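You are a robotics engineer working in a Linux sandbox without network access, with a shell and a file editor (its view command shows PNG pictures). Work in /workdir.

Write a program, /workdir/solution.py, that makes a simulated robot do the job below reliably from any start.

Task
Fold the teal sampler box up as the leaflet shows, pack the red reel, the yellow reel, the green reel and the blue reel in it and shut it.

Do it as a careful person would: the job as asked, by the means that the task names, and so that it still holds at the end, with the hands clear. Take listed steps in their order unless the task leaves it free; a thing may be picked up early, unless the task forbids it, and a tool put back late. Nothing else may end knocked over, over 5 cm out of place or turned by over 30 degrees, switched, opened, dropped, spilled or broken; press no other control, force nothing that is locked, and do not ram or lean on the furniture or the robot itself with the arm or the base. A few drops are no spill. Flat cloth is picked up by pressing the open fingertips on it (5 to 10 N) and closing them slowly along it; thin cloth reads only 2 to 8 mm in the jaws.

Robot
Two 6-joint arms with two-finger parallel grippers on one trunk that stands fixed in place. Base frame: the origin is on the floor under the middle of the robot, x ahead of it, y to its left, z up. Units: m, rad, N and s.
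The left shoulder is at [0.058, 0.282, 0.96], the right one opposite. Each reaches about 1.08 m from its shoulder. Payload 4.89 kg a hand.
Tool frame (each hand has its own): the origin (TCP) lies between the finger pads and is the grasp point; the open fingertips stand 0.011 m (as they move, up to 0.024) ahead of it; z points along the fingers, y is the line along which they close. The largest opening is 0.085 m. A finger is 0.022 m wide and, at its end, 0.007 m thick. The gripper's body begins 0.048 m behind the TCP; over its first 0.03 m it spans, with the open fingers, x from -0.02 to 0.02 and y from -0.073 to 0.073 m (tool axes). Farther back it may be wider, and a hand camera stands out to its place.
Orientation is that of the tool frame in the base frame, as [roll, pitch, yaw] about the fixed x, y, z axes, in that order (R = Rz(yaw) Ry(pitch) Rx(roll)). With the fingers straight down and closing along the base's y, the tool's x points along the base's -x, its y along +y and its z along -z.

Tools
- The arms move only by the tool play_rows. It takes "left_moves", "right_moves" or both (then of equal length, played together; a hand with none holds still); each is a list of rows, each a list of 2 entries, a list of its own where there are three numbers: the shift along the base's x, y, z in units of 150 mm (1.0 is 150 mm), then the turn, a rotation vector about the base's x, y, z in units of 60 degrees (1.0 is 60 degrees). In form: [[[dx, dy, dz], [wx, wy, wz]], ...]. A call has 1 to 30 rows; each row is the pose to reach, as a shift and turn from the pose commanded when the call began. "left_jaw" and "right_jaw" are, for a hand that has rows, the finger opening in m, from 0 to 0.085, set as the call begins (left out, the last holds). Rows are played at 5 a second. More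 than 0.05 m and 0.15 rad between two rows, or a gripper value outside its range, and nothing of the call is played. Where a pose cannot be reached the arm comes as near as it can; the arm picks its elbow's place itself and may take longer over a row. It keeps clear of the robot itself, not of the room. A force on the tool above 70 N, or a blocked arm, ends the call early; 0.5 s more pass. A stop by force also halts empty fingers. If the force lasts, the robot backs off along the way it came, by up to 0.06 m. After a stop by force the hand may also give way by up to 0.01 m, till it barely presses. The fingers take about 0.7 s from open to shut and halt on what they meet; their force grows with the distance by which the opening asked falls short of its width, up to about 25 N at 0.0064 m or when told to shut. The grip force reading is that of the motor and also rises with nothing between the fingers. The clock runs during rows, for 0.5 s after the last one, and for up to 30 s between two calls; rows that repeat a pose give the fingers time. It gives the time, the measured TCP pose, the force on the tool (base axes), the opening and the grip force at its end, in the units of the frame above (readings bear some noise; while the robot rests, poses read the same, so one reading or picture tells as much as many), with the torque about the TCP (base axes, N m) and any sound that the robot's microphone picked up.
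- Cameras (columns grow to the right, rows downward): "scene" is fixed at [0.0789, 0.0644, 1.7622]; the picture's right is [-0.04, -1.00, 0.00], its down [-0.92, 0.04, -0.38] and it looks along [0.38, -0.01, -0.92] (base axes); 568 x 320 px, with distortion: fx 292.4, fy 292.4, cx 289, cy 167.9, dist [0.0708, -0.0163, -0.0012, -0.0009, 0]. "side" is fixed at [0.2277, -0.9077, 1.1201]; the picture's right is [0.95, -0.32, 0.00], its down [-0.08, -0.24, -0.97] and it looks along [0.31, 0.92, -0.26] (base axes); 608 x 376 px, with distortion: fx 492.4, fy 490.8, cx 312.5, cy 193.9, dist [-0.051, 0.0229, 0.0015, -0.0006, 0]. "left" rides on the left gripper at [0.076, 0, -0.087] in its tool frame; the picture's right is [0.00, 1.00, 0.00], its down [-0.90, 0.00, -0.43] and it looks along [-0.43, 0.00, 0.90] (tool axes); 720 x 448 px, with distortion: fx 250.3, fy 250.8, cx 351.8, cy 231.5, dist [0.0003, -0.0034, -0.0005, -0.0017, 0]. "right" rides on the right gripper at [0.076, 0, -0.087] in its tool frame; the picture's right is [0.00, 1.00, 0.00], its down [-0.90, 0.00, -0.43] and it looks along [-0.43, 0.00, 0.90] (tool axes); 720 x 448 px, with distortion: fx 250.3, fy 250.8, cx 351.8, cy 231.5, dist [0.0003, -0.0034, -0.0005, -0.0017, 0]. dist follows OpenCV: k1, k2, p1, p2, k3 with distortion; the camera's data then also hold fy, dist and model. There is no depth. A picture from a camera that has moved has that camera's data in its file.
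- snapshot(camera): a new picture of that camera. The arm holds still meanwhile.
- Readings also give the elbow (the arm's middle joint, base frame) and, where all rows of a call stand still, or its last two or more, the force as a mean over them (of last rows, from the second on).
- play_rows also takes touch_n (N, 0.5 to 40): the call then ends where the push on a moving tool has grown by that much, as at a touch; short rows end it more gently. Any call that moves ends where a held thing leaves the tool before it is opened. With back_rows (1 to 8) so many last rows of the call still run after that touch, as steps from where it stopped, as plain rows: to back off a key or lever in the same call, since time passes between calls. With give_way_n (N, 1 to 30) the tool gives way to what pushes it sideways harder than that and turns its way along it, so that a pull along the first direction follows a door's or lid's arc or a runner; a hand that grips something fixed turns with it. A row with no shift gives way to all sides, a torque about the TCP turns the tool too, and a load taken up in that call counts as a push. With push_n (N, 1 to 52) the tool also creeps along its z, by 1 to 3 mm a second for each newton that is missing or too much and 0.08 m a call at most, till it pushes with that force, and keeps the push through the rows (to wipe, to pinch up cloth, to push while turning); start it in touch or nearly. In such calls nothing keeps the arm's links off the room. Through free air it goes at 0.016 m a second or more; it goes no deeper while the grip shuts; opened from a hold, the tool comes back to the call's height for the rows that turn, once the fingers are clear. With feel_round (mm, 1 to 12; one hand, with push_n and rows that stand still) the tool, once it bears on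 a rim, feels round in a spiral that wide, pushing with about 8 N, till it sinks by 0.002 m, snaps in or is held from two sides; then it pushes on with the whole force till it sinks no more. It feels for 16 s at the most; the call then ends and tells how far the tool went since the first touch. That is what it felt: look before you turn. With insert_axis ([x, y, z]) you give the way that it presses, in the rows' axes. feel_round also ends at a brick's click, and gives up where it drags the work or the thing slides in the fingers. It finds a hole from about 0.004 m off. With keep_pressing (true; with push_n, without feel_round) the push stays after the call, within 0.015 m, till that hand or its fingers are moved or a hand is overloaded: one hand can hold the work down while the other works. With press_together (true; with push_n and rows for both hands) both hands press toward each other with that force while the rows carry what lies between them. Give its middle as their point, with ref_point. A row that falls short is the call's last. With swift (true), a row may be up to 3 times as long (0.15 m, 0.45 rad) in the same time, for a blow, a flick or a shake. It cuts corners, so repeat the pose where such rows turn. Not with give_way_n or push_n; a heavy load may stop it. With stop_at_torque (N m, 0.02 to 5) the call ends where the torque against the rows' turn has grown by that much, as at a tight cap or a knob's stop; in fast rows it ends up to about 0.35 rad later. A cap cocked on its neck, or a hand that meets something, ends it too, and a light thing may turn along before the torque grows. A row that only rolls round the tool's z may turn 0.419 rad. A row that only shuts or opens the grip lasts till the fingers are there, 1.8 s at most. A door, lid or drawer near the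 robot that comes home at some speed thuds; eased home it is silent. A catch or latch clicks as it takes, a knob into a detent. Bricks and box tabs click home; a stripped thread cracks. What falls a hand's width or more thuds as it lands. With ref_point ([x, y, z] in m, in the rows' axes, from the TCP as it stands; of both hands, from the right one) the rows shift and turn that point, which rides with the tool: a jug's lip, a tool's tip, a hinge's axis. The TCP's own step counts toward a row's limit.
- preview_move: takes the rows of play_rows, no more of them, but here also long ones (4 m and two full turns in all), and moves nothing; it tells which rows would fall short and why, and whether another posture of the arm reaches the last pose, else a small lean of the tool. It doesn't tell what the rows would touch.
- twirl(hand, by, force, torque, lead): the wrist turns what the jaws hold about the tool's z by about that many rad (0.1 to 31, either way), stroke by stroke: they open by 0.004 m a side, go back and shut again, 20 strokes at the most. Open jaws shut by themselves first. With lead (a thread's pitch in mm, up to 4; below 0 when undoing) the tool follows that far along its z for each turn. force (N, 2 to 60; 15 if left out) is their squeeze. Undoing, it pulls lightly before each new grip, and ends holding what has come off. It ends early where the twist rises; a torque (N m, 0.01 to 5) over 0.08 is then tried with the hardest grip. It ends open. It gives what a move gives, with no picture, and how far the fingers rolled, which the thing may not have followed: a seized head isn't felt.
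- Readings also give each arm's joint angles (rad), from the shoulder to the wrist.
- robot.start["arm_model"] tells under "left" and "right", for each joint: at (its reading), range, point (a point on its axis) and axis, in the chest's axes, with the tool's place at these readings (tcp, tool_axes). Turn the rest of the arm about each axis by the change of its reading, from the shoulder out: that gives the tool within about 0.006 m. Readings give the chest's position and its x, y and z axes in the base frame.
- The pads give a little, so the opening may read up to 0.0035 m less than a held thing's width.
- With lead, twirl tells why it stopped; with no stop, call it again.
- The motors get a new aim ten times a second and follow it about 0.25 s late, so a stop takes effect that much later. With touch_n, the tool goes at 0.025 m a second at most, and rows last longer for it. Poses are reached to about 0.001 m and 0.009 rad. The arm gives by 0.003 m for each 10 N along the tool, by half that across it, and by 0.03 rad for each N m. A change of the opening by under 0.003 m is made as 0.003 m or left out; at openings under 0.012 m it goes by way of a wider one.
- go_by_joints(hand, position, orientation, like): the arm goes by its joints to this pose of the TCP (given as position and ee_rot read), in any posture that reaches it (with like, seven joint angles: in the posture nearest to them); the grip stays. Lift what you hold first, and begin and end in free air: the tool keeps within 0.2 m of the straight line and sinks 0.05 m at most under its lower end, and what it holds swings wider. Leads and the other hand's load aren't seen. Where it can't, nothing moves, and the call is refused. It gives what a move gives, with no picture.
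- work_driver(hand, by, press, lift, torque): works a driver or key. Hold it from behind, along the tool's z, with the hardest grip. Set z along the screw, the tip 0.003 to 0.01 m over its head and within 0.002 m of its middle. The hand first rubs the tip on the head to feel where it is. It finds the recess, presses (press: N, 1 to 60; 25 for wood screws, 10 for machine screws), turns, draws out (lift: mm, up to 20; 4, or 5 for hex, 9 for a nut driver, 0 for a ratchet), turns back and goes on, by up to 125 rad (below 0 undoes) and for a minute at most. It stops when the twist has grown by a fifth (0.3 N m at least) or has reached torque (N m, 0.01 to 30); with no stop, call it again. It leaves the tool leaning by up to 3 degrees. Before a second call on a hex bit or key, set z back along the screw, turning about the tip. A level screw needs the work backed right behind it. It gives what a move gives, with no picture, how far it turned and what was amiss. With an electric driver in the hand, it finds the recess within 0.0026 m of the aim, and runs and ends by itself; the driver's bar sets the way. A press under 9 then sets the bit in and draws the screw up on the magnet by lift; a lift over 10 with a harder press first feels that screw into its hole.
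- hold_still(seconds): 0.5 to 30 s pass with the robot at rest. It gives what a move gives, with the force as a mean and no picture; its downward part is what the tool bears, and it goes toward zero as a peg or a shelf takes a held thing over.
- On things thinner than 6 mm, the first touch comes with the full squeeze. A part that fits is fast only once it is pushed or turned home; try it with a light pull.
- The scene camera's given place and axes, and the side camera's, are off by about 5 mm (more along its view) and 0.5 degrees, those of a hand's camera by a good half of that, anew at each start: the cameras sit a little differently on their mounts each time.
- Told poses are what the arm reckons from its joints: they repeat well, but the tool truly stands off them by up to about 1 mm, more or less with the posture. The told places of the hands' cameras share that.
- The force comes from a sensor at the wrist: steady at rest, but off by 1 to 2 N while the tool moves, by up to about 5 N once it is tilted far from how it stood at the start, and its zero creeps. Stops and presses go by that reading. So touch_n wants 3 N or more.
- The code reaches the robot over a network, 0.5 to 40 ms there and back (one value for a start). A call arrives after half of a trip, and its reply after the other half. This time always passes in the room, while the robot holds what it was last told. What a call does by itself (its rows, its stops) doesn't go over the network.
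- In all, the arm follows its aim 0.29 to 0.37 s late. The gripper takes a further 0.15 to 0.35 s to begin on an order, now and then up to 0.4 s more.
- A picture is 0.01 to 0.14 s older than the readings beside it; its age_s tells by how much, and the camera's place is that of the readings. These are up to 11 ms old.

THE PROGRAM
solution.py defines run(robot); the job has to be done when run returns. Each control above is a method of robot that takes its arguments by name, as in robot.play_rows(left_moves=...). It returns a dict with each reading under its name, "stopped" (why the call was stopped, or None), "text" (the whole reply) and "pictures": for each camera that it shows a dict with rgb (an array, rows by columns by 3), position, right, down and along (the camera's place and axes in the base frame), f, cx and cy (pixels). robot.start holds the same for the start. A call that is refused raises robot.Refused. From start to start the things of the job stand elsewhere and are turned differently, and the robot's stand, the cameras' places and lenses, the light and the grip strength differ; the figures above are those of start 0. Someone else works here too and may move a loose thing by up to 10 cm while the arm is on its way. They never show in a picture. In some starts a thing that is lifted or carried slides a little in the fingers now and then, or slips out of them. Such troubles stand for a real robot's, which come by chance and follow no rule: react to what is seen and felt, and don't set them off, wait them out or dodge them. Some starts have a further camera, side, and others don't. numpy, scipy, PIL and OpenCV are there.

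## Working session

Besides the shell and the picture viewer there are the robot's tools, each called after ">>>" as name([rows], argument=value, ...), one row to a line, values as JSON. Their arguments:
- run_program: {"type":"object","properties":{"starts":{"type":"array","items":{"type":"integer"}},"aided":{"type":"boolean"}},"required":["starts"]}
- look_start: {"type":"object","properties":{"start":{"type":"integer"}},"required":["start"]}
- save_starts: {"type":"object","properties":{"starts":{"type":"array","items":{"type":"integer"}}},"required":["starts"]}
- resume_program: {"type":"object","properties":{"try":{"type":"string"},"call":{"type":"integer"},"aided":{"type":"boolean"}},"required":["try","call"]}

Start 0 reads:
time_s: 0.0
left_position: [0.6804, 0.2751, 0.981]
left_ee_rot: [-3.141, 0.002, 3.138]
left_contact_force: [0.0, 0.0, 0.0]
left_moment: [0.0, 0.0, 0.0]
left_opening: 0.0853
left_grip_force: 0.0
left_joint angles: [0.017, 0.37, 0.0, 1.546, 1.92, 1.571, 0.014]
left_elbow: [0.2137, 0.41, 1.356]
right_position: [0.7116, -0.3593, 0.997]
right_ee_rot: [-3.138, 0.0, -3.14]
right_contact_force: [0.0, 0.0, 0.0]
right_moment: [0.0, 0.0, 0.0]
right_opening: 0.0853
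right_grip_force: 0.0
right_joint angles: [-0.112, 0.398, 0.0, 1.464, 1.864, 1.573, -0.113]
right_elbow: [0.225, -0.4309, 1.3521]
chest position: [-0.0001, -0.0001, 0.96]
chest axes: [[1.0, 0.0004, 0.0], [-0.0004, 1.0, 0.0], [0.0, 0.0, 1.0]]
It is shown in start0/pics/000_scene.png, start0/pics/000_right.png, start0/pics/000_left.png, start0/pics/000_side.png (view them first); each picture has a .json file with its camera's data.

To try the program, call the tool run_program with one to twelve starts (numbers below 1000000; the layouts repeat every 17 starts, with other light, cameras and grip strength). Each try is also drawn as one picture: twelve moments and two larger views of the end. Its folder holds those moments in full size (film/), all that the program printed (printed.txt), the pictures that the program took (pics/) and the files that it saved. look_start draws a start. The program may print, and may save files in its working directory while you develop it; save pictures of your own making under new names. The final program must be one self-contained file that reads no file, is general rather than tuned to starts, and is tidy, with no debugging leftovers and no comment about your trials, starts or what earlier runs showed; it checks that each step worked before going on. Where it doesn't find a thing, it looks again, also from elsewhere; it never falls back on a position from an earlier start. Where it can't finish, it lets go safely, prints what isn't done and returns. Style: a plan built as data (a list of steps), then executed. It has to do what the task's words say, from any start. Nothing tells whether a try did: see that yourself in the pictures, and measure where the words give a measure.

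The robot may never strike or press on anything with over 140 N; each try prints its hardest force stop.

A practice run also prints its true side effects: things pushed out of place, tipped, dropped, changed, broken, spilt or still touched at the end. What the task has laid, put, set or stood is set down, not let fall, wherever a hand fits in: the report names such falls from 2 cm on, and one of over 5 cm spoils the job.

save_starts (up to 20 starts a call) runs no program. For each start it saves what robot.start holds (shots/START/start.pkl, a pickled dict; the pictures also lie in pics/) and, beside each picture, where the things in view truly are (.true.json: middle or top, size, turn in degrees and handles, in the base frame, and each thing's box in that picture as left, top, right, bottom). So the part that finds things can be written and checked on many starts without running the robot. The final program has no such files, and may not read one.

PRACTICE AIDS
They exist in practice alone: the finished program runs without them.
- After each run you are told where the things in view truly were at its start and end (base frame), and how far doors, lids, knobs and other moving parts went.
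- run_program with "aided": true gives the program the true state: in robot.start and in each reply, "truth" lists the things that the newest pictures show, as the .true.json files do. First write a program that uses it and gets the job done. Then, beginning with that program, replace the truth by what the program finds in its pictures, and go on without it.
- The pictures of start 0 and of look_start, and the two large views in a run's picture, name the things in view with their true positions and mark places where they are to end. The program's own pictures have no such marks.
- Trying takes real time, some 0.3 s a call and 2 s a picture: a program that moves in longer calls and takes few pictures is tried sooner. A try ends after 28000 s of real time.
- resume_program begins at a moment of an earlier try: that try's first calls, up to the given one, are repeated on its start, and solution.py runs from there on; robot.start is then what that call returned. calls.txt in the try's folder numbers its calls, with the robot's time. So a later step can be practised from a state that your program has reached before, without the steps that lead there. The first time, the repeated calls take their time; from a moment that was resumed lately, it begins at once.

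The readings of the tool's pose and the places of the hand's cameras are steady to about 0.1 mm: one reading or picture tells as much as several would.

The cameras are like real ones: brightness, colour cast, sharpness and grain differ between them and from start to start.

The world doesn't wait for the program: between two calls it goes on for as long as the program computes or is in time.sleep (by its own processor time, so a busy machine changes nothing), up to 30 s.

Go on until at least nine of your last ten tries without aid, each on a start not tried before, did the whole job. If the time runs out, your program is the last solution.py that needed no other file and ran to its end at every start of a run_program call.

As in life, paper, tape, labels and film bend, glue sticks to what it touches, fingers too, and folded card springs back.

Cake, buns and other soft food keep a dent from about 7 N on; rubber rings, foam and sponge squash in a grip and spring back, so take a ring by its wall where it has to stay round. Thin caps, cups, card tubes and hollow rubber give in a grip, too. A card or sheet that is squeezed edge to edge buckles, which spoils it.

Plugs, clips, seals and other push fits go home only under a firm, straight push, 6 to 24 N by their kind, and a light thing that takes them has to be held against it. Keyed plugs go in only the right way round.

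```bash
cd /workdir; ls -laR . | head -50; cat start0/pics/*.json; nproc; free -g
```

```text
.:
total 16
drwxr-xr-x  4 agent agent 4096 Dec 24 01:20 .
drwxr-xr-x 22 root  root  4096 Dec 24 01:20 ..
drwxr-xr-x  2 agent agent 4096 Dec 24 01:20 pics
drwxr-xr-x  3 agent agent 4096 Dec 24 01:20 start0

./pics:
total 8
drwxr-xr-x 2 agent agent 4096 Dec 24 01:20 .
drwxr-xr-x 4 agent agent 4096 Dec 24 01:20 ..

./start0:
total 12
drwxr-xr-x 3 agent agent 4096 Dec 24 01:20 .
drwxr-xr-x 4 agent agent 4096 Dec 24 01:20 ..
drwxr-xr-x 2 agent agent 4096 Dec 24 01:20 pics

./start0/pics:
total 1528
drwxr-xr-x 2 agent agent   4096 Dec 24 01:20 .
drwxr-xr-x 3 agent agent   4096 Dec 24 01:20 ..
-rw-r--r-- 1 agent agent    276 Jan  1  1970 000_left.json
-rw-r--r-- 1 agent agent 438028 Jan  1  1970 000_left.png
-rw-r--r-- 1 agent agent    277 Jan  1  1970 000_right.json
-rw-r--r-- 1 agent agent 397036 Jan  1  1970 000_right.png
-rw-r--r-- 1 agent agent    279 Jan  1  1970 000_scene.json
-rw-r--r-- 1 agent agent 317153 Jan  1  1970 000_scene.png
-rw-r--r-- 1 agent agent    276 Jan  1  1970 000_side.json
-rw-r--r-- 1 agent agent 383550 Jan  1  1970 000_side.png
{"position": [0.6039, 0.2752, 1.0674], "right": [0.0014, 1.0, 0.0004], "down": [0.9015, -0.0015, 0.4328], "along": [0.4328, -0.0002, -0.9015], "f": 250.3, "cx": 351.8, "cy": 231.5, "fy": 250.8, "dist": [0.0003, -0.0034, -0.0005, -0.0017, 0], "model": "radial", "age_s": 0.041}{"position": [0.6363, -0.3594, 1.0848], "right": [-0.0029, 1.0, -0.0032], "down": [0.9021, 0.004, 0.4315], "along": [0.4315, -0.0017, -0.9021], "f": 250.3, "cx": 351.8, "cy": 231.5, "fy": 250.8, "dist": [0.0003, -0.0034, -0.0005, -0.0017, 0], "model": "radial", "age_s": 0.051}{"position": [0.0789, 0.0644, 1.7622], "right": [-0.0391, -0.9992, 0.0], "down": [-0.9239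, 0.0362, -0.3808], "along": [0.3805, -0.0149, -0.9246], "f": 292.4, "cx": 289.0, "cy": 167.9, "fy": 292.4, "dist": [0.0708, -0.0163, -0.0012, -0.0009, 0], "model": "radial", "age_s": 0.045}{"position": [0.2277, -0.9077, 1.1201], "right": [0.947, -0.3213, 0.0], "down": [-0.0823, -0.2426, -0.9666], "along": [0.3106, 0.9154, -0.2561], "f": 492.4, "cx": 312.5, "cy": 193.9, "fy": 490.8, "dist": [-0.051, 0.0229, 0.0015, -0.0006, 0], "model": "radial", "age_s": 0.041}2
               total        used        free      shared  buff/cache   available
Mem:               3           0           3           0           0           3
Swap:              0           0           0
```

View /workdir/start0/pics/000_scene.png

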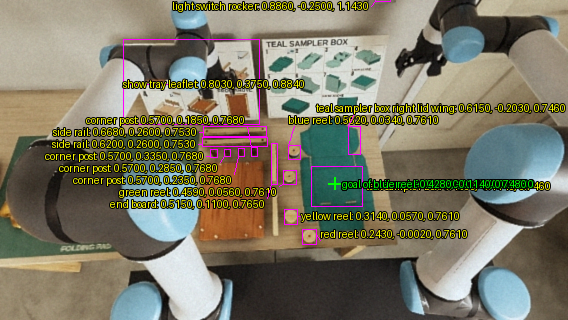

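View /workdir/start0/pics/000_right.png

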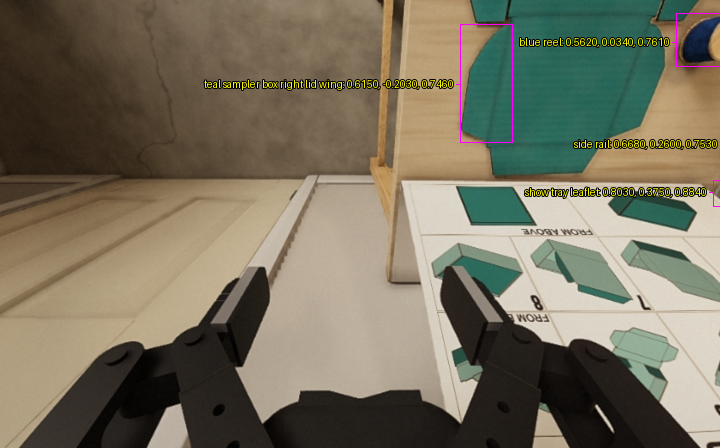

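View /workdir/start0/pics/000_left.png

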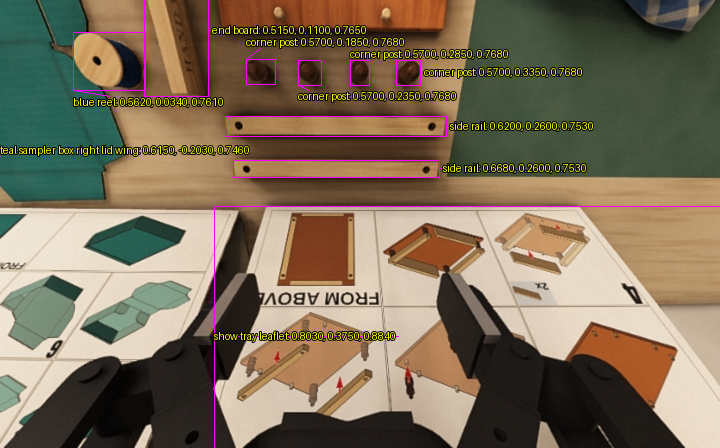

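View /workdir/start0/pics/000_side.png

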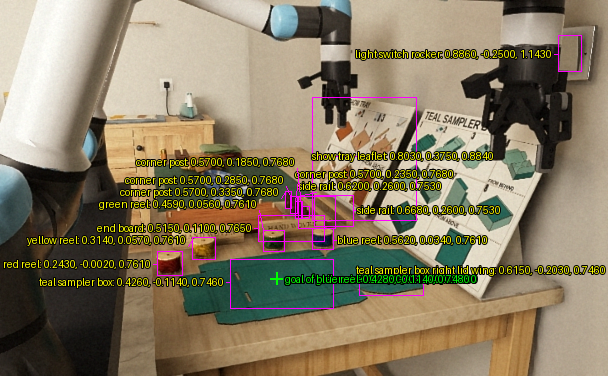

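>>> save_starts(starts=[0,1,2,3,4,5,6,7,8,9,10,11,12,13,14,15,16])

```text
shots/0: start.pkl, pics/000_scene.true.json, pics/000_right.true.json, pics/000_left.true.json, pics/000_side.true.json
shots/1: start.pkl, pics/000_scene.true.json, pics/000_right.true.json, pics/000_left.true.json, pics/000_side.true.json
shots/2: start.pkl, pics/000_scene.true.json, pics/000_right.true.json, pics/000_left.true.json, pics/000_side.true.json
shots/3: start.pkl, pics/000_scene.true.json, pics/000_right.true.json, pics/000_left.true.json, pics/000_side.true.json
shots/4: start.pkl, pics/000_scene.true.json, pics/000_right.true.json, pics/000_left.true.json, pics/000_side.true.json
shots/5: start.pkl, pics/000_scene.true.json, pics/000_right.true.json, pics/000_left.true.json, pics/000_side.true.json
shots/6: start.pkl, pics/000_scene.true.json, pics/000_right.true.json, pics/000_left.true.json, pics/000_side.true.json
shots/7: start.pkl, pics/000_scene.true.json, pics/000_right.true.json, pics/000_left.true.json, pics/000_side.true.json
shots/8: start.pkl, pics/000_scene.true.json, pics/000_right.true.json, pics/000_left.true.json, pics/000_side.true.json
shots/9: start.pkl, pics/000_scene.true.json, pics/000_right.true.json, pics/000_left.true.json, pics/000_side.true.json
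shots/10: start.pkl, pics/000_scene.true.json, pics/000_right.true.json, pics/000_left.true.json, pics/000_side.true.json
shots/11: start.pkl, pics/000_scene.true.json, pics/000_right.true.json, pics/000_left.true.json, pics/000_side.true.json
shots/12: start.pkl, pics/000_scene.true.json, pics/000_right.true.json, pics/000_left.true.json, pics/000_side.true.json
shots/13: start.pkl, pics/000_scene.true.json, pics/000_right.true.json, pics/000_left.true.json, pics/000_side.true.json
shots/14: start.pkl, pics/000_scene.true.json, pics/000_right.true.json, pics/000_left.true.json, pics/000_side.true.json
shots/15: start.pkl, pics/000_scene.true.json, pics/000_right.true.json, pics/000_left.true.json, pics/000_side.true.json
shots/16: start.pkl, pics/000_scene.true.json, pics/000_right.true.json, pics/000_left.true.json, pics/000_side.true.json
```

```bash
cd /workdir; ls shots/0 shots/0/pics; cat shots/0/pics/000_scene.true.json; echo; cat shots/0/pics/000_side.true.json; python3 -c "
import pickle
d=pickle.load(open('shots/0/start.pkl','rb'))
for k,v in d.items():
    if k!='pictures': print(k, v)
for k,v in d['pictures'].items(): print(k, {a:(b if a!='rgb' else b.shape) for a,b in v.items()})
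"; python3 -V; pip list 2>/dev/null
```

```text
shots/0:
pics
start.pkl

shots/0/pics:
000_left.json
000_left.png
000_left.true.json
000_right.json
000_right.png
000_right.true.json
000_scene.json
000_scene.png
000_scene.true.json
000_side.json
000_side.png
000_side.true.json
{"time_s": 0.0, "things": [{"name": "teal sampler box", "centre": [0.426, -0.114, 0.746], "size": [0.163, 0.143, 0.003], "yaw": -88.0, "tilt": 0, "foot_top_z": [0.745, 0.748], "box": [311, 166, 362, 206]}, {"name": "red reel", "centre": [0.243, -0.002, 0.761], "size": [0.044, 0.044, 0.032], "yaw": 136.0, "tilt": 0, "foot_top_z": [0.745, 0.777], "box": [302, 229, 316, 244]}, {"name": "teal sampler box inside", "top": [0.428, -0.114, 0.748], "size": [0.136, 0.106], "yaw": -88.0}, {"name": "yellow reel", "centre": [0.314, 0.057, 0.761], "size": [0.044, 0.044, 0.032], "yaw": -95.0, "tilt": 0, "foot_top_z": [0.745, 0.777], "box": [284, 209, 297, 224]}, {"name": "green reel", "centre": [0.459, 0.056, 0.761], "size": [0.044, 0.044, 0.032], "yaw": -83.0, "tilt": 0, "foot_top_z": [0.745, 0.777], "box": [283, 170, 296, 184]}, {"name": "blue reel", "centre": [0.562, 0.034, 0.761], "size": [0.044, 0.044, 0.032], "yaw": -47.0, "tilt": 0, "foot_top_z": [0.745, 0.777], "box": [288, 145, 300, 159]}, {"name": "show tray leaflet", "centre": [0.803, 0.375, 0.884], "size": [0.42, 0.17, 0.277], "yaw": -90.0, "tilt": 0, "foot_top_z": [0.745, 1.022], "box": [123, 39, 259, 124]}, {"name": "side rail", "centre": [0.668, 0.26, 0.753], "size": [0.244, 0.018, 0.016], "yaw": -90.0, "tilt": 0, "foot_top_z": [0.745, 0.761], "box": [203, 126, 266, 136]}, {"name": "side rail", "centre": [0.62, 0.26, 0.753], "size": [0.244, 0.018, 0.016], "yaw": -90.0, "tilt": 0, "foot_top_z": [0.745, 0.761], "box": [202, 137, 267, 146]}, {"name":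 "corner post", "centre": [0.57, 0.285, 0.768], "size": [0.018, 0.018, 0.046], "yaw": -90.0, "tilt": 0, "foot_top_z": [0.745, 0.791], "box": [224, 149, 230, 156]}, {"name": "corner post", "centre": [0.57, 0.235, 0.768], "size": [0.018, 0.018, 0.046], "yaw": -90.0, "tilt": 0, "foot_top_z": [0.745, 0.791], "box": [238, 148, 244, 156]}, {"name": "corner post", "centre": [0.57, 0.335, 0.768], "size": [0.018, 0.018, 0.046], "yaw": -90.0, "tilt": 0, "foot_top_z": [0.745, 0.791], "box": [210, 149, 217, 157]}, {"name": "light switch rocker", "centre": [0.886, -0.25, 1.143], "handles": [[0.887, -0.25, 1.123]], "moves": "turns", "axis": [0.0, -1.0, 0.0], "pivot": [0.887, -0.25, 1.143], "now": 7.0, "shut_open": [-7.0, 7.0], "box": [375, -2, 390, 1]}, {"name": "corner post", "centre": [0.57, 0.185, 0.768], "size": [0.018, 0.018, 0.046], "yaw": -90.0, "tilt": 0, "foot_top_z": [0.745, 0.791], "box": [251, 147, 257, 156]}, {"name": "teal sampler box right lid wing", "centre": [0.615, -0.203, 0.746], "handles": [[0.625, -0.215, 0.746]], "moves": "turns", "axis": [-1.0, -0.03, 0.0], "pivot": [0.611, -0.186, 0.746], "now": 0.0, "shut_open": [90.0, 0.0], "box": [348, 126, 360, 154]}, {"name": "end board", "centre": [0.515, 0.11, 0.765], "size": [0.15, 0.015, 0.04], "yaw": 0.0, "tilt": 0, "foot_top_z": [0.745, 0.785], "box": [271, 143, 277, 184]}]}
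{"time_s": 0.0, "things": [{"name": "teal sampler box", "centre": [0.426, -0.114, 0.746], "size": [0.163, 0.143, 0.003], "yaw": -88.0, "tilt": 0, "foot_top_z": [0.745, 0.748], "box": [230, 259, 333, 308]}, {"name": "red reel", "centre": [0.243, -0.002, 0.761], "size": [0.044, 0.044, 0.032], "yaw": 136.0, "tilt": 0, "foot_top_z": [0.745, 0.777], "box": [157, 251, 182, 275]}, {"name": "teal sampler box inside", "top": [0.428, -0.114, 0.748], "size": [0.136, 0.106], "yaw": -88.0}, {"name": "yellow reel", "centre": [0.314, 0.057, 0.761], "size": [0.044, 0.044, 0.032], "yaw": -95.0, "tilt": 0, "foot_top_z": [0.745, 0.777], "box": [192, 237, 215, 259]}, {"name": "green reel", "centre": [0.459, 0.056, 0.761], "size": [0.044, 0.044, 0.032], "yaw": -83.0, "tilt": 0, "foot_top_z": [0.745, 0.777], "box": [263, 230, 284, 251]}, {"name": "blue reel", "centre": [0.562, 0.034, 0.761], "size": [0.044, 0.044, 0.032], "yaw": -47.0, "tilt": 0, "foot_top_z": [0.745, 0.777], "box": [312, 228, 333, 249]}, {"name": "show tray leaflet", "centre": [0.803, 0.375, 0.884], "size": [0.42, 0.17, 0.277], "yaw": -90.0, "tilt": 0, "foot_top_z": [0.745, 1.022], "box": [312, 97, 416, 220]}, {"name": "side rail", "centre": [0.668, 0.26, 0.753], "size": [0.244, 0.018, 0.016], "yaw": -90.0, "tilt": 0, "foot_top_z": [0.745, 0.761], "box": [314, 195, 353, 226]}, {"name": "side rail", "centre": [0.62, 0.26, 0.753], "size": [0.244, 0.018, 0.016], "yaw": -90.0, "tilt": 0, "foot_top_z": [0.745, 0.761], "box": [298, 196, 335, 228]}, {"name": "corner post", "centre": [0.57, 0.285, 0.768], "size": [0.018, 0.018, 0.046], "yaw": -90.0, "tilt": 0, "foot_top_z": [0.745, 0.791], "box": [290, 196, 297, 213]}, {"name": "corner post", "centre": [0.57, 0.235, 0.768], "size": [0.018, 0.018, 0.046], "yaw": -90.0, "tilt": 0, "foot_top_z":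 [0.745, 0.791], "box": [295, 201, 302, 218]}, {"name": "corner post", "centre": [0.57, 0.335, 0.768], "size": [0.018, 0.018, 0.046], "yaw": -90.0, "tilt": 0, "foot_top_z": [0.745, 0.791], "box": [285, 191, 291, 208]}, {"name": "light switch rocker", "centre": [0.886, -0.25, 1.143], "handles": [[0.887, -0.25, 1.123]], "moves": "turns", "axis": [0.0, -1.0, 0.0], "pivot": [0.887, -0.25, 1.143], "now": 7.0, "shut_open": [-7.0, 7.0], "box": [558, 35, 581, 71]}, {"name": "corner post", "centre": [0.57, 0.185, 0.768], "size": [0.018, 0.018, 0.046], "yaw": -90.0, "tilt": 0, "foot_top_z": [0.745, 0.791], "box": [301, 206, 309, 218]}, {"name": "teal sampler box right lid wing", "centre": [0.615, -0.203, 0.746], "handles": [[0.625, -0.215, 0.746]], "moves": "turns", "axis": [-1.0, -0.03, 0.0], "pivot": [0.611, -0.186, 0.746], "now": 0.0, "shut_open": [90.0, 0.0], "box": [359, 278, 423, 295]}, {"name": "end board", "centre": [0.515, 0.11, 0.765], "size": [0.15, 0.015, 0.04], "yaw": 0.0, "tilt": 0, "foot_top_z": [0.745, 0.785], "box": [258, 215, 324, 241]}]}stopped None
text time_s: 0.0
left_position: [0.6804, 0.2751, 0.981]
left_ee_rot: [-3.141, 0.002, 3.138]
left_contact_force: [0.0, 0.0, 0.0]
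left_moment: [0.0, 0.0, 0.0]
left_opening: 0.0853
left_grip_force: 0.0
left_joint angles: [0.017, 0.37, 0.0, 1.546, 1.92, 1.571, 0.014]
left_elbow: [0.2137, 0.41, 1.356]
right_position: [0.7116, -0.3593, 0.997]
right_ee_rot: [-3.138, 0.0, -3.14]
right_contact_force: [0.0, 0.0, 0.0]
right_moment: [0.0, 0.0, 0.0]
right_opening: 0.0853
right_grip_force: 0.0
right_joint angles: [-0.112, 0.398, 0.0, 1.464, 1.864, 1.573, -0.113]
right_elbow: [0.225, -0.4309, 1.3521]
chest position: [-0.0001, -0.0001, 0.96]
chest axes: [[1.0, 0.0004, 0.0], [-0.0004, 1.0, 0.0], [0.0, 0.0, 1.0]]
time_s 0.0
left_position [0.6804, 0.2751, 0.981]
left_ee_rot [-3.141, 0.002, 3.138]
left_contact_force [0.0, 0.0, 0.0]
left_moment [0.0, 0.0, 0.0]
left_opening 0.0853
left_grip_force 0.0
left_joint angles [0.017, 0.37, 0.0, 1.546, 1.92, 1.571, 0.014]
left_elbow [0.2137, 0.41, 1.356]
right_position [0.7116, -0.3593, 0.997]
right_ee_rot [-3.138, 0.0, -3.14]
right_contact_force [0.0, 0.0, 0.0]
right_moment [0.0, 0.0, 0.0]
right_opening 0.0853
right_grip_force 0.0
right_joint angles [-0.112, 0.398, 0.0, 1.464, 1.864, 1.573, -0.113]
right_elbow [0.225, -0.4309, 1.3521]
chest position [-0.0001, -0.0001, 0.96]
chest axes [[1.0, 0.0004, 0.0], [-0.0004, 1.0, 0.0], [0.0, 0.0, 1.0]]
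arm_model {'left': {'at': [0.01798, 0.37088, 0.0, 1.54671, 1.91934, 1.57167, 0.01484], 'range': [[-2.96706, 2.96706], [-1.65806, 1.95477], [0.0, 0.0], [0.03491, 2.86234], [-1.15192, 4.76475], [-2.96706, 2.96706], [-3.05433, 3.05433]], 'point': [[0.06, 0.42, 0.0], [0.0575, 0.282, 0.0], [0.0575, 0.282, 0.0], [0.2139, 0.4102, 0.3961], [0.5825, 0.4036, 0.2629], [0.5802, 0.2767, 0.2629], [0.6804, 0.275, 0.1631]], 'axis': [[0.0, 0.0, -1.0], [0.0179, 0.9998, 0.0], [0.0, 0.0, 0.0], [0.0179, 0.9998, 0.0], [-0.0179, -0.9998, 0.0], [0.9998, -0.0179, 0.0018], [-0.0018, -0.0008, 1.0]], 'slides': [False, False, False, False, False, False, False], 'tcp': [0.6806, 0.2751, 0.021], 'tool_axes': [[-1.0, 0.0031, -0.0018], [0.0031, 1.0, 0.0008], [0.0018, 0.0008, -1.0]]}, 'right': {'at': [-0.11257, 0.39863, 0.0, 1.46381, 1.86331, 1.57341, -0.11362], 'range': [[-2.96706, 2.96706], [-1.65806, 1.95477], [0.0, 0.0], [0.03491, 2.86234], [-1.15192, 4.76475], [-2.96706, 2.96706], [-3.05433, 3.05433]], 'point': [[0.06, -0.42, 0.0], [0.0755, -0.2829, 0.0], [0.0755, -0.2829, 0.0], [0.2247, -0.4316, 0.3917], [0.5978, -0.4737, 0.2789], [0.6121, -0.3476, 0.2789], [0.7115, -0.3591, 0.179]], 'axis': [[0.0, 0.0, 1.0], [0.1123, 0.9937, 0.0], [0.0, 0.0, 0.0], [0.1123, 0.9937, 0.0], [-0.1123, -0.9937, 0.0], [-0.9937, 0.1123, -0.0008], [0.0005, -0.0027, -1.0]], 'slides': [False, False, False, False, False, False, False], 'tcp': [0.7115, -0.3594, 0.037], 'tool_axes': [[-1.0, -0.0011, -0.0005], [-0.0011, 1.0, -0.0027], [0.0005, -0.0027, -1.0]]}}
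scene {'position': array([0.0789, 0.0644, 1.7622]), 'right': array([-0.0391, -0.9992,  0.    ]), 'down': array([-0.9239,  0.0362, -0.3808]), 'along': array([ 0.3805, -0.0149, -0.9246]), 'f': 292.4, 'cx': 289.0, 'cy': 167.9, 'fy': 292.4, 'dist': array([ 0.0708, -0.0163, -0.0012, -0.0009,  0.    ]), 'model': 'radial', 'age_s': 0.045, 'rgb': (320, 568, 3)}
right {'position': array([ 0.6363, -0.3594,  1.0848]), 'right': array([-0.0029,  1.    , -0.0032]), 'down': array([0.9021, 0.004 , 0.4315]), 'along': array([ 0.4315, -0.0017, -0.9021]), 'f': 250.3, 'cx': 351.8, 'cy': 231.5, 'fy': 250.8, 'dist': array([ 0.0003, -0.0034, -0.0005, -0.0017,  0.    ]), 'model': 'radial', 'age_s': 0.051, 'rgb': (448, 720, 3)}
left {'position': array([0.6039, 0.2752, 1.0674]), 'right': array([1.4e-03, 1.0e+00, 4.0e-04]), 'down': array([ 0.9015, -0.0015,  0.4328]), 'along': array([ 4.328e-01, -2.000e-04, -9.015e-01]), 'f': 250.3, 'cx': 351.8, 'cy': 231.5, 'fy': 250.8, 'dist': array([ 0.0003, -0.0034, -0.0005, -0.0017,  0.    ]), 'model': 'radial', 'age_s': 0.041, 'rgb': (448, 720, 3)}
side {'position': array([ 0.2277, -0.9077,  1.1201]), 'right': array([ 0.947 , -0.3213,  0.    ]), 'down': array([-0.0823, -0.2426, -0.9666]), 'along': array([ 0.3106,  0.9154, -0.2561]), 'f': 492.4, 'cx': 312.5, 'cy': 193.9, 'fy': 490.8, 'dist': array([-0.051 ,  0.0229,  0.0015, -0.0006,  0.    ]), 'model': 'radial', 'age_s': 0.041, 'rgb': (376, 608, 3)}
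Python 3.13.15
```

```bash
cd /workdir; mkdir -p w; cat > w/mont.py <<'E'
import pickle, numpy as np, json, cv2
from PIL import Image
ims=[]
for s in range(17):
    d=pickle.load(open(f'shots/{s}/start.pkl','rb'))
    im=d['pictures']['scene']['rgb']
    print(s, im.shape, list(d['pictures']), d['chest position'] if 'chest position' in d else None, d['left_position'], d['right_position'], d['pictures']['scene']['position'], d['pictures']['scene']['f'], d['pictures']['left']['f'],d['pictures']['left']['rgb'].shape)
    seen={}
    for c in ['scene','side','left','right']:
        try: t=json.load(open(f'shots/{s}/pics/000_{c}.true.json'))
        except: continue
        for x in t['things']:
            seen[x['name']]=x
    for n,x in seen.items():
        if 'reel' in n or 'teal' in n or 'end board' in n: print('    ',n,x.get('centre',x.get('top')),x.get('size'),x.get('yaw'),x.get('pivot',''),x.get('axis',''))
    print('    others',[n for n in seen if not('reel' in n or 'teal' in n)])
    im=cv2.resize(im,(568,320)); im=cv2.putText(im.copy(),str(s),(5,25),0,1,(255,0,0),2)
    ims.append(im)
ims.append(np.zeros_like(ims[0]))
Image.fromarray(np.vstack([np.hstack(ims[i*3:i*3+3]) for i in range(3)])).save('w/m1.png')
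Image.fromarray(np.vstack([np.hstack(ims[i*3:i*3+3]) for i in range(3,6)])).save('w/m2.png')
E
python3 w/mont.py
```

```text
0 (320, 568, 3) ['scene', 'right', 'left', 'side'] [-0.0001, -0.0001, 0.96] [0.6804, 0.2751, 0.981] [0.7116, -0.3593, 0.997] [0.0789 0.0644 1.7622] 292.4 250.3 (448, 720, 3)
     teal sampler box [0.426, -0.114, 0.746] [0.163, 0.143, 0.003] -88.0  
     red reel [0.243, -0.002, 0.761] [0.044, 0.044, 0.032] 136.0  
     teal sampler box inside [0.428, -0.114, 0.748] [0.136, 0.106] -88.0  
     yellow reel [0.314, 0.057, 0.761] [0.044, 0.044, 0.032] -95.0  
     green reel [0.459, 0.056, 0.761] [0.044, 0.044, 0.032] -83.0  
     blue reel [0.562, 0.034, 0.761] [0.044, 0.044, 0.032] -47.0  
     teal sampler box right lid wing [0.615, -0.203, 0.746] None None [0.611, -0.186, 0.746] [-1.0, -0.03, 0.0]
     end board [0.515, 0.11, 0.765] [0.15, 0.015, 0.04] 0.0  
    others ['show tray leaflet', 'side rail', 'corner post', 'light switch rocker', 'end board']
1 (320, 568, 3) ['scene', 'right', 'left', 'side'] [0.0, 0.0001, 0.9601] [0.6464, 0.4478, 1.0154] [0.5527, -0.0933, 1.0691] [0.4517 0.2394 1.7722] 439.3 250.3 (448, 720, 3)
     teal sampler box [0.546, -0.007, 0.746] [0.163, 0.143, 0.003] -96.0  
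     red reel [0.444, 0.173, 0.761] [0.044, 0.044, 0.032] -43.0  
     teal sampler box inside [0.548, -0.007, 0.748] [0.136, 0.106] -96.0  
     yellow reel [0.782, 0.162, 0.761] [0.044, 0.044, 0.032] 96.0  
     green reel [0.605, 0.197, 0.761] [0.044, 0.044, 0.032] -83.0  
     blue reel [0.691, 0.139, 0.761] [0.044, 0.044, 0.032] -107.0  
     end board [0.665, 0.26, 0.765] [0.15, 0.015, 0.04] 0.0  
     teal sampler box right side [0.535, -0.111, 0.746] None None [0.538, -0.088, 0.746] [-0.99, 0.1, 0.0]
     teal sampler box right back ear [0.629, -0.12, 0.746] None None [0.603, -0.118, 0.746] [-0.1, -0.99, 0.0]
    others ['corner post', 'show tray', 'side rail', 'end board']
2 (320, 568, 3) ['scene', 'right', 'left', 'side'] [0.0001, -0.0001, 0.96] [0.5027, 0.2475, 1.0574] [0.6713, -0.1425, 0.9919] [ 0.4646 -0.0342  1.7632] 348.4 250.3 (448, 720, 3)
     teal sampler box [0.567, -0.058, 0.746] [0.163, 0.143, 0.003] -103.0  
     red reel [0.443, 0.15, 0.761] [0.044, 0.044, 0.032] 85.0  
     teal sampler box inside [0.569, -0.059, 0.748] [0.136, 0.106] -103.0  
     yellow reel [0.531, 0.153, 0.761] [0.044, 0.044, 0.032] -93.0  
     green reel [0.602, 0.156, 0.761] [0.044, 0.044, 0.032] -94.0  
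     blue reel [0.683, 0.106, 0.761] [0.044, 0.044, 0.032] -100.0  
     teal sampler box right back ear [0.635, -0.181, 0.746] None None [0.61, -0.176, 0.746] [-0.23, -0.97, 0.0]
     teal sampler box back wall [0.659, -0.08, 0.746] None None [0.637, -0.074, 0.746] [-0.23, -0.97, 0.0]
     teal sampler box right lid wing [0.727, -0.192, 0.746] None None [0.729, -0.175, 0.746] [-0.97, 0.23, 0.0]
     teal sampler box lid [0.746, -0.1, 0.746] None None [0.681, -0.085, 0.746] [-0.23, -0.97, 0.0]
     teal sampler box right side [0.544, -0.16, 0.746] None None [0.549, -0.138, 0.746] [-0.97, 0.23, 0.0]
     teal sampler box lid flap [0.828, -0.119, 0.746] None None [0.81, -0.114, 0.746] [-0.23, -0.97, 0.0]
     end board [0.48, 0.21, 0.765] [0.15, 0.015, 0.04] 0.0  
     teal sampler box left back ear [0.682, 0.022, 0.746] None None [0.657, 0.028, 0.746] [-0.23, -0.97, 0.0]
     teal sampler box left lid wing [0.77, -0.009, 0.746] None None [0.763, -0.025, 0.746] [0.97, -0.23, 0.0]
     teal sampler box left side [0.591, 0.043, 0.746] None None [0.586, 0.021, 0.746] [0.97, -0.23, 0.0]
    others ['end board']
3 (320, 568, 3) ['scene', 'right', 'left', 'side'] [-0.0001, -0.0, 0.96] [0.625, 0.4101, 1.0298] [0.6405, -0.0663, 1.0021] [0.2465 0.2324 1.7705] 439.3 250.3 (448, 720, 3)
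     teal sampler box [0.421, 0.0, 0.746] [0.163, 0.143, 0.003] -90.0  
     red reel [0.26, 0.142, 0.761] [0.044, 0.044, 0.032] -161.0  
     teal sampler box inside [0.423, 0.0, 0.748] [0.136, 0.106] -90.0  
     yellow reel [0.359, 0.176, 0.761] [0.044, 0.044, 0.032] -84.0  
     green reel [0.469, 0.205, 0.761] [0.044, 0.044, 0.032] -97.0  
     blue reel [0.551, 0.201, 0.761] [0.044, 0.044, 0.032] -110.0  
     teal sampler box right lid wing [0.606, -0.096, 0.746] None None [0.604, -0.079, 0.746] [-1.0, 0.01, 0.0]
     teal sampler box lid [0.604, -0.002, 0.746] None None [0.538, -0.001, 0.746] [-0.01, -1.0, 0.0]
     teal sampler box lid flap [0.689, -0.003, 0.746] None None [0.671, -0.003, 0.746] [-0.01, -1.0, 0.0]
    others ['sampler box leaflet', 'corner post', 'side rail']
4 (320, 568, 3) ['scene', 'right', 'left', 'side'] [-0.0, 0.0001, 0.96] [0.542, 0.1422, 1.0562] [0.5871, -0.3574, 1.0286] [ 0.2529 -0.1827  1.7219] 310.3 250.3 (448, 720, 3)
     teal sampler box [0.381, -0.18, 0.746] [0.163, 0.143, 0.003] -101.0  
     red reel [0.276, 0.024, 0.761] [0.044, 0.044, 0.032] 145.0  
     teal sampler box inside [0.383, -0.181, 0.748] [0.136, 0.106] -101.0  
     yellow reel [0.361, 0.027, 0.761] [0.044, 0.044, 0.032] -65.0  
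     green reel [0.44, 0.063, 0.761] [0.044, 0.044, 0.032] -92.0  
     blue reel [0.533, 0.056, 0.761] [0.044, 0.044, 0.032] -36.0  
     teal sampler box right lid wing [0.545, -0.309, 0.746] None None [0.546, -0.292, 0.746] [-0.98, 0.2, 0.0]
     end board [0.515, 0.11, 0.765] [0.15, 0.015, 0.04] 0.0  
     teal sampler box lid flap [0.644, -0.233, 0.746] None None [0.626, -0.229, 0.746] [-0.2, -0.98, 0.0]
     teal sampler box lid [0.561, -0.216, 0.746] None None [0.496, -0.203, 0.746] [-0.2, -0.98, 0.0]
     teal sampler box right back ear [0.453, -0.301, 0.746] None None [0.428, -0.296, 0.746] [-0.2, -0.98, 0.0]
    others ['end board', 'corner post', 'side rail', 'light switch rocker']
5 (320, 568, 3) ['scene', 'right', 'left', 'side'] [-0.0001, 0.0001, 0.9599] [0.6527, 0.4259, 1.027] [0.5498, -0.1079, 1.0615] [ 0.112  -0.0343  1.7716] 346.0 250.3 (448, 720, 3)
     teal sampler box [0.406, -0.078, 0.746] [0.163, 0.143, 0.003] -97.0  
     red reel [0.332, 0.13, 0.761] [0.044, 0.044, 0.032] -52.0  
     teal sampler box inside [0.407, -0.078, 0.748] [0.136, 0.106] -97.0  
     yellow reel [0.618, 0.081, 0.761] [0.044, 0.044, 0.032] 95.0  
     green reel [0.422, 0.13, 0.761] [0.044, 0.044, 0.032] -91.0  
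     blue reel [0.55, 0.154, 0.761] [0.044, 0.044, 0.032] -68.0  
     teal sampler box lid [0.587, -0.1, 0.746] None None [0.521, -0.092, 0.746] [-0.12, -0.99, 0.0]
     teal sampler box back wall [0.499, -0.09, 0.746] None None [0.477, -0.087, 0.746] [-0.12, -0.99, 0.0]
     teal sampler box right lid wing [0.579, -0.194, 0.746] None None [0.578, -0.177, 0.746] [-0.99, 0.12, 0.0]
    others ['show tray leaflet', 'corner post', 'side rail']
6 (320, 568, 3) ['scene', 'right', 'left', 'side'] [0.0, -0.0, 0.9601] [0.6148, 0.3014, 0.9848] [0.6691, -0.3256, 1.0155] [0.4097 0.0222 1.7862] 264.0 250.3 (448, 720, 3)
     teal sampler box [0.453, -0.126, 0.746] [0.163, 0.143, 0.003] -99.0  
     red reel [0.369, 0.111, 0.761] [0.044, 0.044, 0.032] -96.0  
     teal sampler box inside [0.454, -0.126, 0.748] [0.136, 0.106] -99.0  
     yellow reel [0.497, 0.071, 0.761] [0.044, 0.044, 0.032] -114.0  
     green reel [0.596, 0.046, 0.761] [0.044, 0.044, 0.032] -81.0  
     blue reel [0.349, 0.042, 0.761] [0.044, 0.044, 0.032] 5.0  
     end board [0.615, 0.16, 0.765] [0.15, 0.015, 0.04] 0.0  
     teal sampler box right lid wing [0.621, -0.249, 0.746] None None [0.621, -0.231, 0.746] [-0.99, 0.16, 0.0]
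     teal sampler box right back ear [0.528, -0.244, 0.746] None None [0.503, -0.24, 0.746] [-0.16, -0.99, 0.0]
    others ['corner post', 'side rail', 'end board', 'show tray']
7 (320, 568, 3) ['scene', 'right', 'left', 'side'] [-0.0, -0.0, 0.96] [0.599, 0.2027, 1.05] [0.619, -0.2793, 1.0777] [0.4392 0.0219 1.7854] 439.3 250.3 (448, 720, 3)
     teal sampler box [0.526, -0.167, 0.746] [0.163, 0.143, 0.003] 70.0  
     red reel [0.286, 0.053, 0.761] [0.044, 0.044, 0.032] -97.0  
     teal sampler box inside [0.524, -0.167, 0.748] [0.136, 0.106] 70.0  
     yellow reel [0.355, 0.057, 0.761] [0.044, 0.044, 0.032] -86.0  
     green reel [0.456, 0.023, 0.761] [0.044, 0.044, 0.032] -82.0  
     blue reel [0.546, 0.002, 0.761] [0.044, 0.044, 0.032] 173.0  
     end board [0.515, 0.11, 0.765] [0.15, 0.015, 0.04] 0.0  
     teal sampler box left front ear [0.581, -0.298, 0.746] None None [0.554, -0.289, 0.746] [-0.34, -0.94, 0.0]
     teal sampler box wall top [0.639, -0.208, 0.746] None None [0.635, -0.207, 0.746] [-0.34, -0.94, 0.0]
    others ['corner post', 'side rail', 'end board', 'show tray leaflet']
8 (320, 568, 3) ['scene', 'right', 'left', 'side'] [-0.0, 0.0, 0.9598] [0.6027, 0.2832, 1.01] [0.519, -0.2116, 1.0491] [0.3146 0.2877 1.7085] 439.3 250.3 (448, 720, 3)
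     teal sampler box [0.368, -0.108, 0.746] [0.163, 0.143, 0.003] -86.0  
     red reel [0.283, 0.112, 0.761] [0.044, 0.044, 0.032] -91.0  
     teal sampler box inside [0.37, -0.108, 0.748] [0.136, 0.106] -86.0  
     yellow reel [0.376, 0.09, 0.761] [0.044, 0.044, 0.032] -69.0  
     green reel [0.596, 0.081, 0.761] [0.044, 0.044, 0.032] 33.0  
     blue reel [0.503, 0.083, 0.761] [0.044, 0.044, 0.032] -157.0  
     end board [0.515, 0.16, 0.765] [0.15, 0.015, 0.04] 0.0  
     teal sampler box right lid wing [0.56, -0.189, 0.746] None None [0.556, -0.173, 0.746] [-1.0, -0.07, 0.0]
     teal sampler box right back ear [0.469, -0.206, 0.746] None None [0.443, -0.208, 0.746] [0.07, -1.0, 0.0]
    others ['corner post', 'side rail', 'end board', 'show tray leaflet']
9 (320, 568, 3) ['scene', 'right', 'left', 'side'] [-0.0, 0.0001, 0.9599] [0.5596, 0.4281, 1.0133] [0.6174, -0.1746, 0.9866] [0.39   0.1398 1.8003] 340.7 250.3 (448, 720, 3)
     teal sampler box [0.548, -0.012, 0.746] [0.163, 0.143, 0.003] -120.0  
     red reel [0.414, 0.178, 0.761] [0.044, 0.044, 0.032] 62.0  
     teal sampler box inside [0.55, -0.013, 0.748] [0.136, 0.106] -120.0  
     yellow reel [0.529, 0.198, 0.761] [0.044, 0.044, 0.032] -78.0  
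     green reel [0.594, 0.179, 0.761] [0.044, 0.044, 0.032] -94.0  
     blue reel [0.73, 0.126, 0.761] [0.044, 0.044, 0.032] 140.0  
     teal sampler box right lid wing [0.662, -0.187, 0.746] None None [0.668, -0.17, 0.746] [-0.87, 0.5, 0.0]
     teal sampler box right back ear [0.577, -0.149, 0.746] None None [0.555, -0.137, 0.746] [-0.5, -0.87, 0.0]
     teal sampler box lid [0.707, -0.104, 0.746] None None [0.649, -0.07, 0.746] [-0.5, -0.87, 0.0]
     teal sampler box back wall [0.63, -0.059, 0.746] None None [0.61, -0.048, 0.746] [-0.5, -0.87, 0.0]
     teal sampler box right side [0.496, -0.102, 0.746] None None [0.507, -0.082, 0.746] [-0.87, 0.5, 0.0]
     teal sampler box lid flap [0.78, -0.146, 0.746] None None [0.764, -0.137, 0.746] [-0.5, -0.87, 0.0]
    others ['show tray', 'corner post']
10 (320, 568, 3) ['scene', 'right', 'left', 'side'] [-0.0, 0.0001, 0.9599] [0.6048, 0.3356, 1.0193] [0.5536, -0.0914, 1.0609] [0.2355 0.1813 1.7548] 289.5 250.3 (448, 720, 3)
     teal sampler box [0.535, -0.027, 0.746] [0.163, 0.143, 0.003] -97.0  
     red reel [0.4, 0.194, 0.761] [0.044, 0.044, 0.032] 107.0  
     teal sampler box inside [0.536, -0.027, 0.748] [0.136, 0.106] -97.0  
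     yellow reel [0.484, 0.179, 0.761] [0.044, 0.044, 0.032] -53.0  
     green reel [0.637, 0.146, 0.761] [0.044, 0.044, 0.032] -119.0  
     blue reel [0.752, 0.207, 0.761] [0.044, 0.044, 0.032] -59.0  
     end board [0.48, 0.26, 0.765] [0.15, 0.015, 0.04] 0.0  
     teal sampler box right side [0.522, -0.131, 0.746] None None [0.524, -0.108, 0.746] [-0.99, 0.13, 0.0]
     teal sampler box right back ear [0.614, -0.142, 0.746] None None [0.589, -0.14, 0.746] [-0.13, -0.99, 0.0]
    others ['end board', 'corner post', 'show tray', 'side rail']
11 (320, 568, 3) ['scene', 'right', 'left', 'side'] [-0.0001, 0.0, 0.9599] [0.6357, 0.3001, 0.992] [0.7052, -0.2871, 0.9797] [ 0.145  -0.1154  1.6846] 328.1 250.3 (448, 720, 3)
     teal sampler box [0.457, -0.102, 0.746] [0.163, 0.143, 0.003] -87.0  
     red reel [0.317, 0.085, 0.761] [0.044, 0.044, 0.032] -84.0  
     teal sampler box inside [0.459, -0.102, 0.748] [0.136, 0.106] -87.0  
     yellow reel [0.399, 0.051, 0.761] [0.044, 0.044, 0.032] -68.0  
     green reel [0.523, 0.087, 0.761] [0.044, 0.044, 0.032] -80.0  
     blue reel [0.605, 0.101, 0.761] [0.044, 0.044, 0.032] 54.0  
     teal sampler box right lid wing [0.647, -0.187, 0.746] None None [0.644, -0.171, 0.746] [-1.0, -0.05, 0.0]
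     end board [0.565, 0.16, 0.765] [0.15, 0.015, 0.04] 0.0  
     teal sampler box right back ear [0.556, -0.202, 0.746] None None [0.53, -0.204, 0.746] [0.05, -1.0, 0.0]
    others ['corner post', 'side rail', 'end board', 'show tray leaflet']
12 (320, 568, 3) ['scene', 'right', 'left', 'side'] [0.0001, -0.0002, 0.96] [0.6113, 0.2084, 1.0058] [0.6527, -0.282, 1.0052] [ 0.1574 -0.0752  1.6999] 313.6 250.3 (448, 720, 3)
     teal sampler box [0.344, -0.108, 0.746] [0.163, 0.143, 0.003] -102.0  
     red reel [0.245, 0.096, 0.761] [0.044, 0.044, 0.032] 162.0  
     teal sampler box inside [0.346, -0.108, 0.748] [0.136, 0.106] -102.0  
     yellow reel [0.359, 0.107, 0.761] [0.044, 0.044, 0.032] 148.0  
     green reel [0.464, 0.103, 0.761] [0.044, 0.044, 0.032] -115.0  
     blue reel [0.595, 0.073, 0.761] [0.044, 0.044, 0.032] -103.0  
     end board [0.515, 0.16, 0.765] [0.15, 0.015, 0.04] 0.0  
     teal sampler box lid flap [0.606, -0.164, 0.746] None None [0.588, -0.16, 0.746] [-0.21, -0.98, 0.0]
     teal sampler box right lid wing [0.506, -0.239, 0.746] None None [0.507, -0.222, 0.746] [-0.98, 0.21, 0.0]
     teal sampler box lid [0.523, -0.146, 0.746] None None [0.458, -0.132, 0.746] [-0.21, -0.98, 0.0]
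    others ['corner post', 'end board', 'side rail']
13 (320, 568, 3) ['scene', 'right', 'left', 'side'] [0.0001, 0.0001, 0.96] [0.5566, 0.2441, 1.0051] [0.6647, -0.27, 1.0342] [ 0.2306 -0.2097  1.7064] 400.2 250.3 (448, 720, 3)
     teal sampler box [0.446, -0.078, 0.746] [0.163, 0.143, 0.003] -107.0  
     red reel [0.291, 0.062, 0.761] [0.044, 0.044, 0.032] 123.0  
     teal sampler box inside [0.448, -0.079, 0.748] [0.136, 0.106] -107.0  
     yellow reel [0.416, 0.085, 0.761] [0.044, 0.044, 0.032] 101.0  
     green reel [0.504, 0.095, 0.761] [0.044, 0.044, 0.032] -108.0  
     blue reel [0.6, 0.058, 0.761] [0.044, 0.044, 0.032] -113.0  
     end board [0.565, 0.16, 0.765] [0.15, 0.015, 0.04] 0.0  
     teal sampler box right lid wing [0.597, -0.222, 0.746] None None [0.599, -0.205, 0.746] [-0.96, 0.29, 0.0]
    others ['corner post', 'end board', 'side rail', 'show tray', 'light switch rocker']
14 (320, 568, 3) ['scene', 'right', 'left', 'side'] [0.0001, -0.0001, 0.9599] [0.5234, 0.1999, 1.0613] [0.5351, -0.339, 0.9844] [0.219  0.1769 1.7775] 381.4 250.3 (448, 720, 3)
     teal sampler box [0.426, -0.18, 0.746] [0.163, 0.143, 0.003] -106.0  
     red reel [0.295, 0.013, 0.761] [0.044, 0.044, 0.032] -83.0  
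     teal sampler box inside [0.427, -0.181, 0.748] [0.136, 0.106] -106.0  
     yellow reel [0.382, 0.003, 0.761] [0.044, 0.044, 0.032] 134.0  
     green reel [0.614, -0.004, 0.761] [0.044, 0.044, 0.032] -55.0  
     blue reel [0.461, 0.001, 0.761] [0.044, 0.044, 0.032] -80.0  
     teal sampler box right lid wing [0.579, -0.321, 0.746] None None [0.581, -0.304, 0.746] [-0.96, 0.27, 0.0]
     teal sampler box right back ear [0.488, -0.306, 0.746] None None [0.463, -0.3, 0.746] [-0.27, -0.96, 0.0]
     teal sampler box lid [0.602, -0.23, 0.746] None None [0.538, -0.212, 0.746] [-0.27, -0.96, 0.0]
     teal sampler box back wall [0.516, -0.206, 0.746] None None [0.495, -0.2, 0.746] [-0.27, -0.96, 0.0]
     teal sampler box right side [0.397, -0.281, 0.746] None None [0.403, -0.259, 0.746] [-0.96, 0.27, 0.0]
     teal sampler box lid flap [0.683, -0.253, 0.746] None None [0.666, -0.248, 0.746] [-0.27, -0.96, 0.0]
    others ['corner post']
15 (320, 568, 3) ['scene', 'right', 'left', 'side'] [-0.0001, -0.0, 0.9601] [0.5337, 0.1687, 0.9805] [0.5215, -0.2045, 0.9891] [0.0529 0.2059 2.0878] 439.3 250.3 (448, 720, 3)
     teal sampler box [0.543, -0.143, 0.746] [0.163, 0.143, 0.003] -120.0  
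     red reel [0.357, 0.037, 0.761] [0.044, 0.044, 0.032] -32.0  
     teal sampler box inside [0.544, -0.144, 0.748] [0.136, 0.106] -120.0  
     yellow reel [0.434, 0.049, 0.761] [0.044, 0.044, 0.032] -90.0  
     green reel [0.549, 0.054, 0.761] [0.044, 0.044, 0.032] 4.0  
     blue reel [0.696, -0.028, 0.761] [0.044, 0.044, 0.032] -66.0  
     end board [0.43, 0.11, 0.765] [0.15, 0.015, 0.04] 0.0  
     teal sampler box right side [0.491, -0.234, 0.746] None None [0.502, -0.214, 0.746] [-0.87, 0.5, 0.0]
     teal sampler box right back ear [0.572, -0.28, 0.746] None None [0.55, -0.268, 0.746] [-0.5, -0.87, 0.0]
     teal sampler box back wall [0.625, -0.19, 0.746] None None [0.605, -0.179, 0.746] [-0.5, -0.87, 0.0]
     teal sampler box right front ear [0.407, -0.186, 0.746] None None [0.431, -0.2, 0.746] [0.5, 0.87, 0.0]
     teal sampler box front wall [0.461, -0.096, 0.746] None None [0.481, -0.108, 0.746] [0.5, 0.87, 0.0]
    others ['end board', 'show tray', 'corner post']
16 (320, 568, 3) ['scene', 'right', 'left', 'side'] [0.0001, 0.0001, 0.9601] [0.6833, 0.3859, 0.9972] [0.603, -0.2475, 0.9819] [0.3118 0.1835 1.8068] 279.9 250.3 (448, 720, 3)
     teal sampler box [0.47, -0.077, 0.746] [0.163, 0.143, 0.003] -83.0  
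     red reel [0.376, 0.097, 0.761] [0.044, 0.044, 0.032] 93.0  
     teal sampler box inside [0.472, -0.077, 0.748] [0.136, 0.106] -83.0  
     yellow reel [0.305, 0.037, 0.761] [0.044, 0.044, 0.032] 20.0  
     green reel [0.516, 0.104, 0.761] [0.044, 0.044, 0.032] -107.0  
     blue reel [0.603, 0.106, 0.761] [0.044, 0.044, 0.032] 3.0  
     teal sampler box right back ear [0.576, -0.169, 0.746] None None [0.551, -0.173, 0.746] [0.12, -0.99, 0.0]
     teal sampler box right lid wing [0.666, -0.147, 0.746] None None [0.662, -0.131, 0.746] [-0.99, -0.12, 0.0]
     teal sampler box right side [0.483, -0.18, 0.746] None None [0.48, -0.158, 0.746] [-0.99, -0.12, 0.0]
    others ['show tray leaflet', 'corner post', 'side rail']
```

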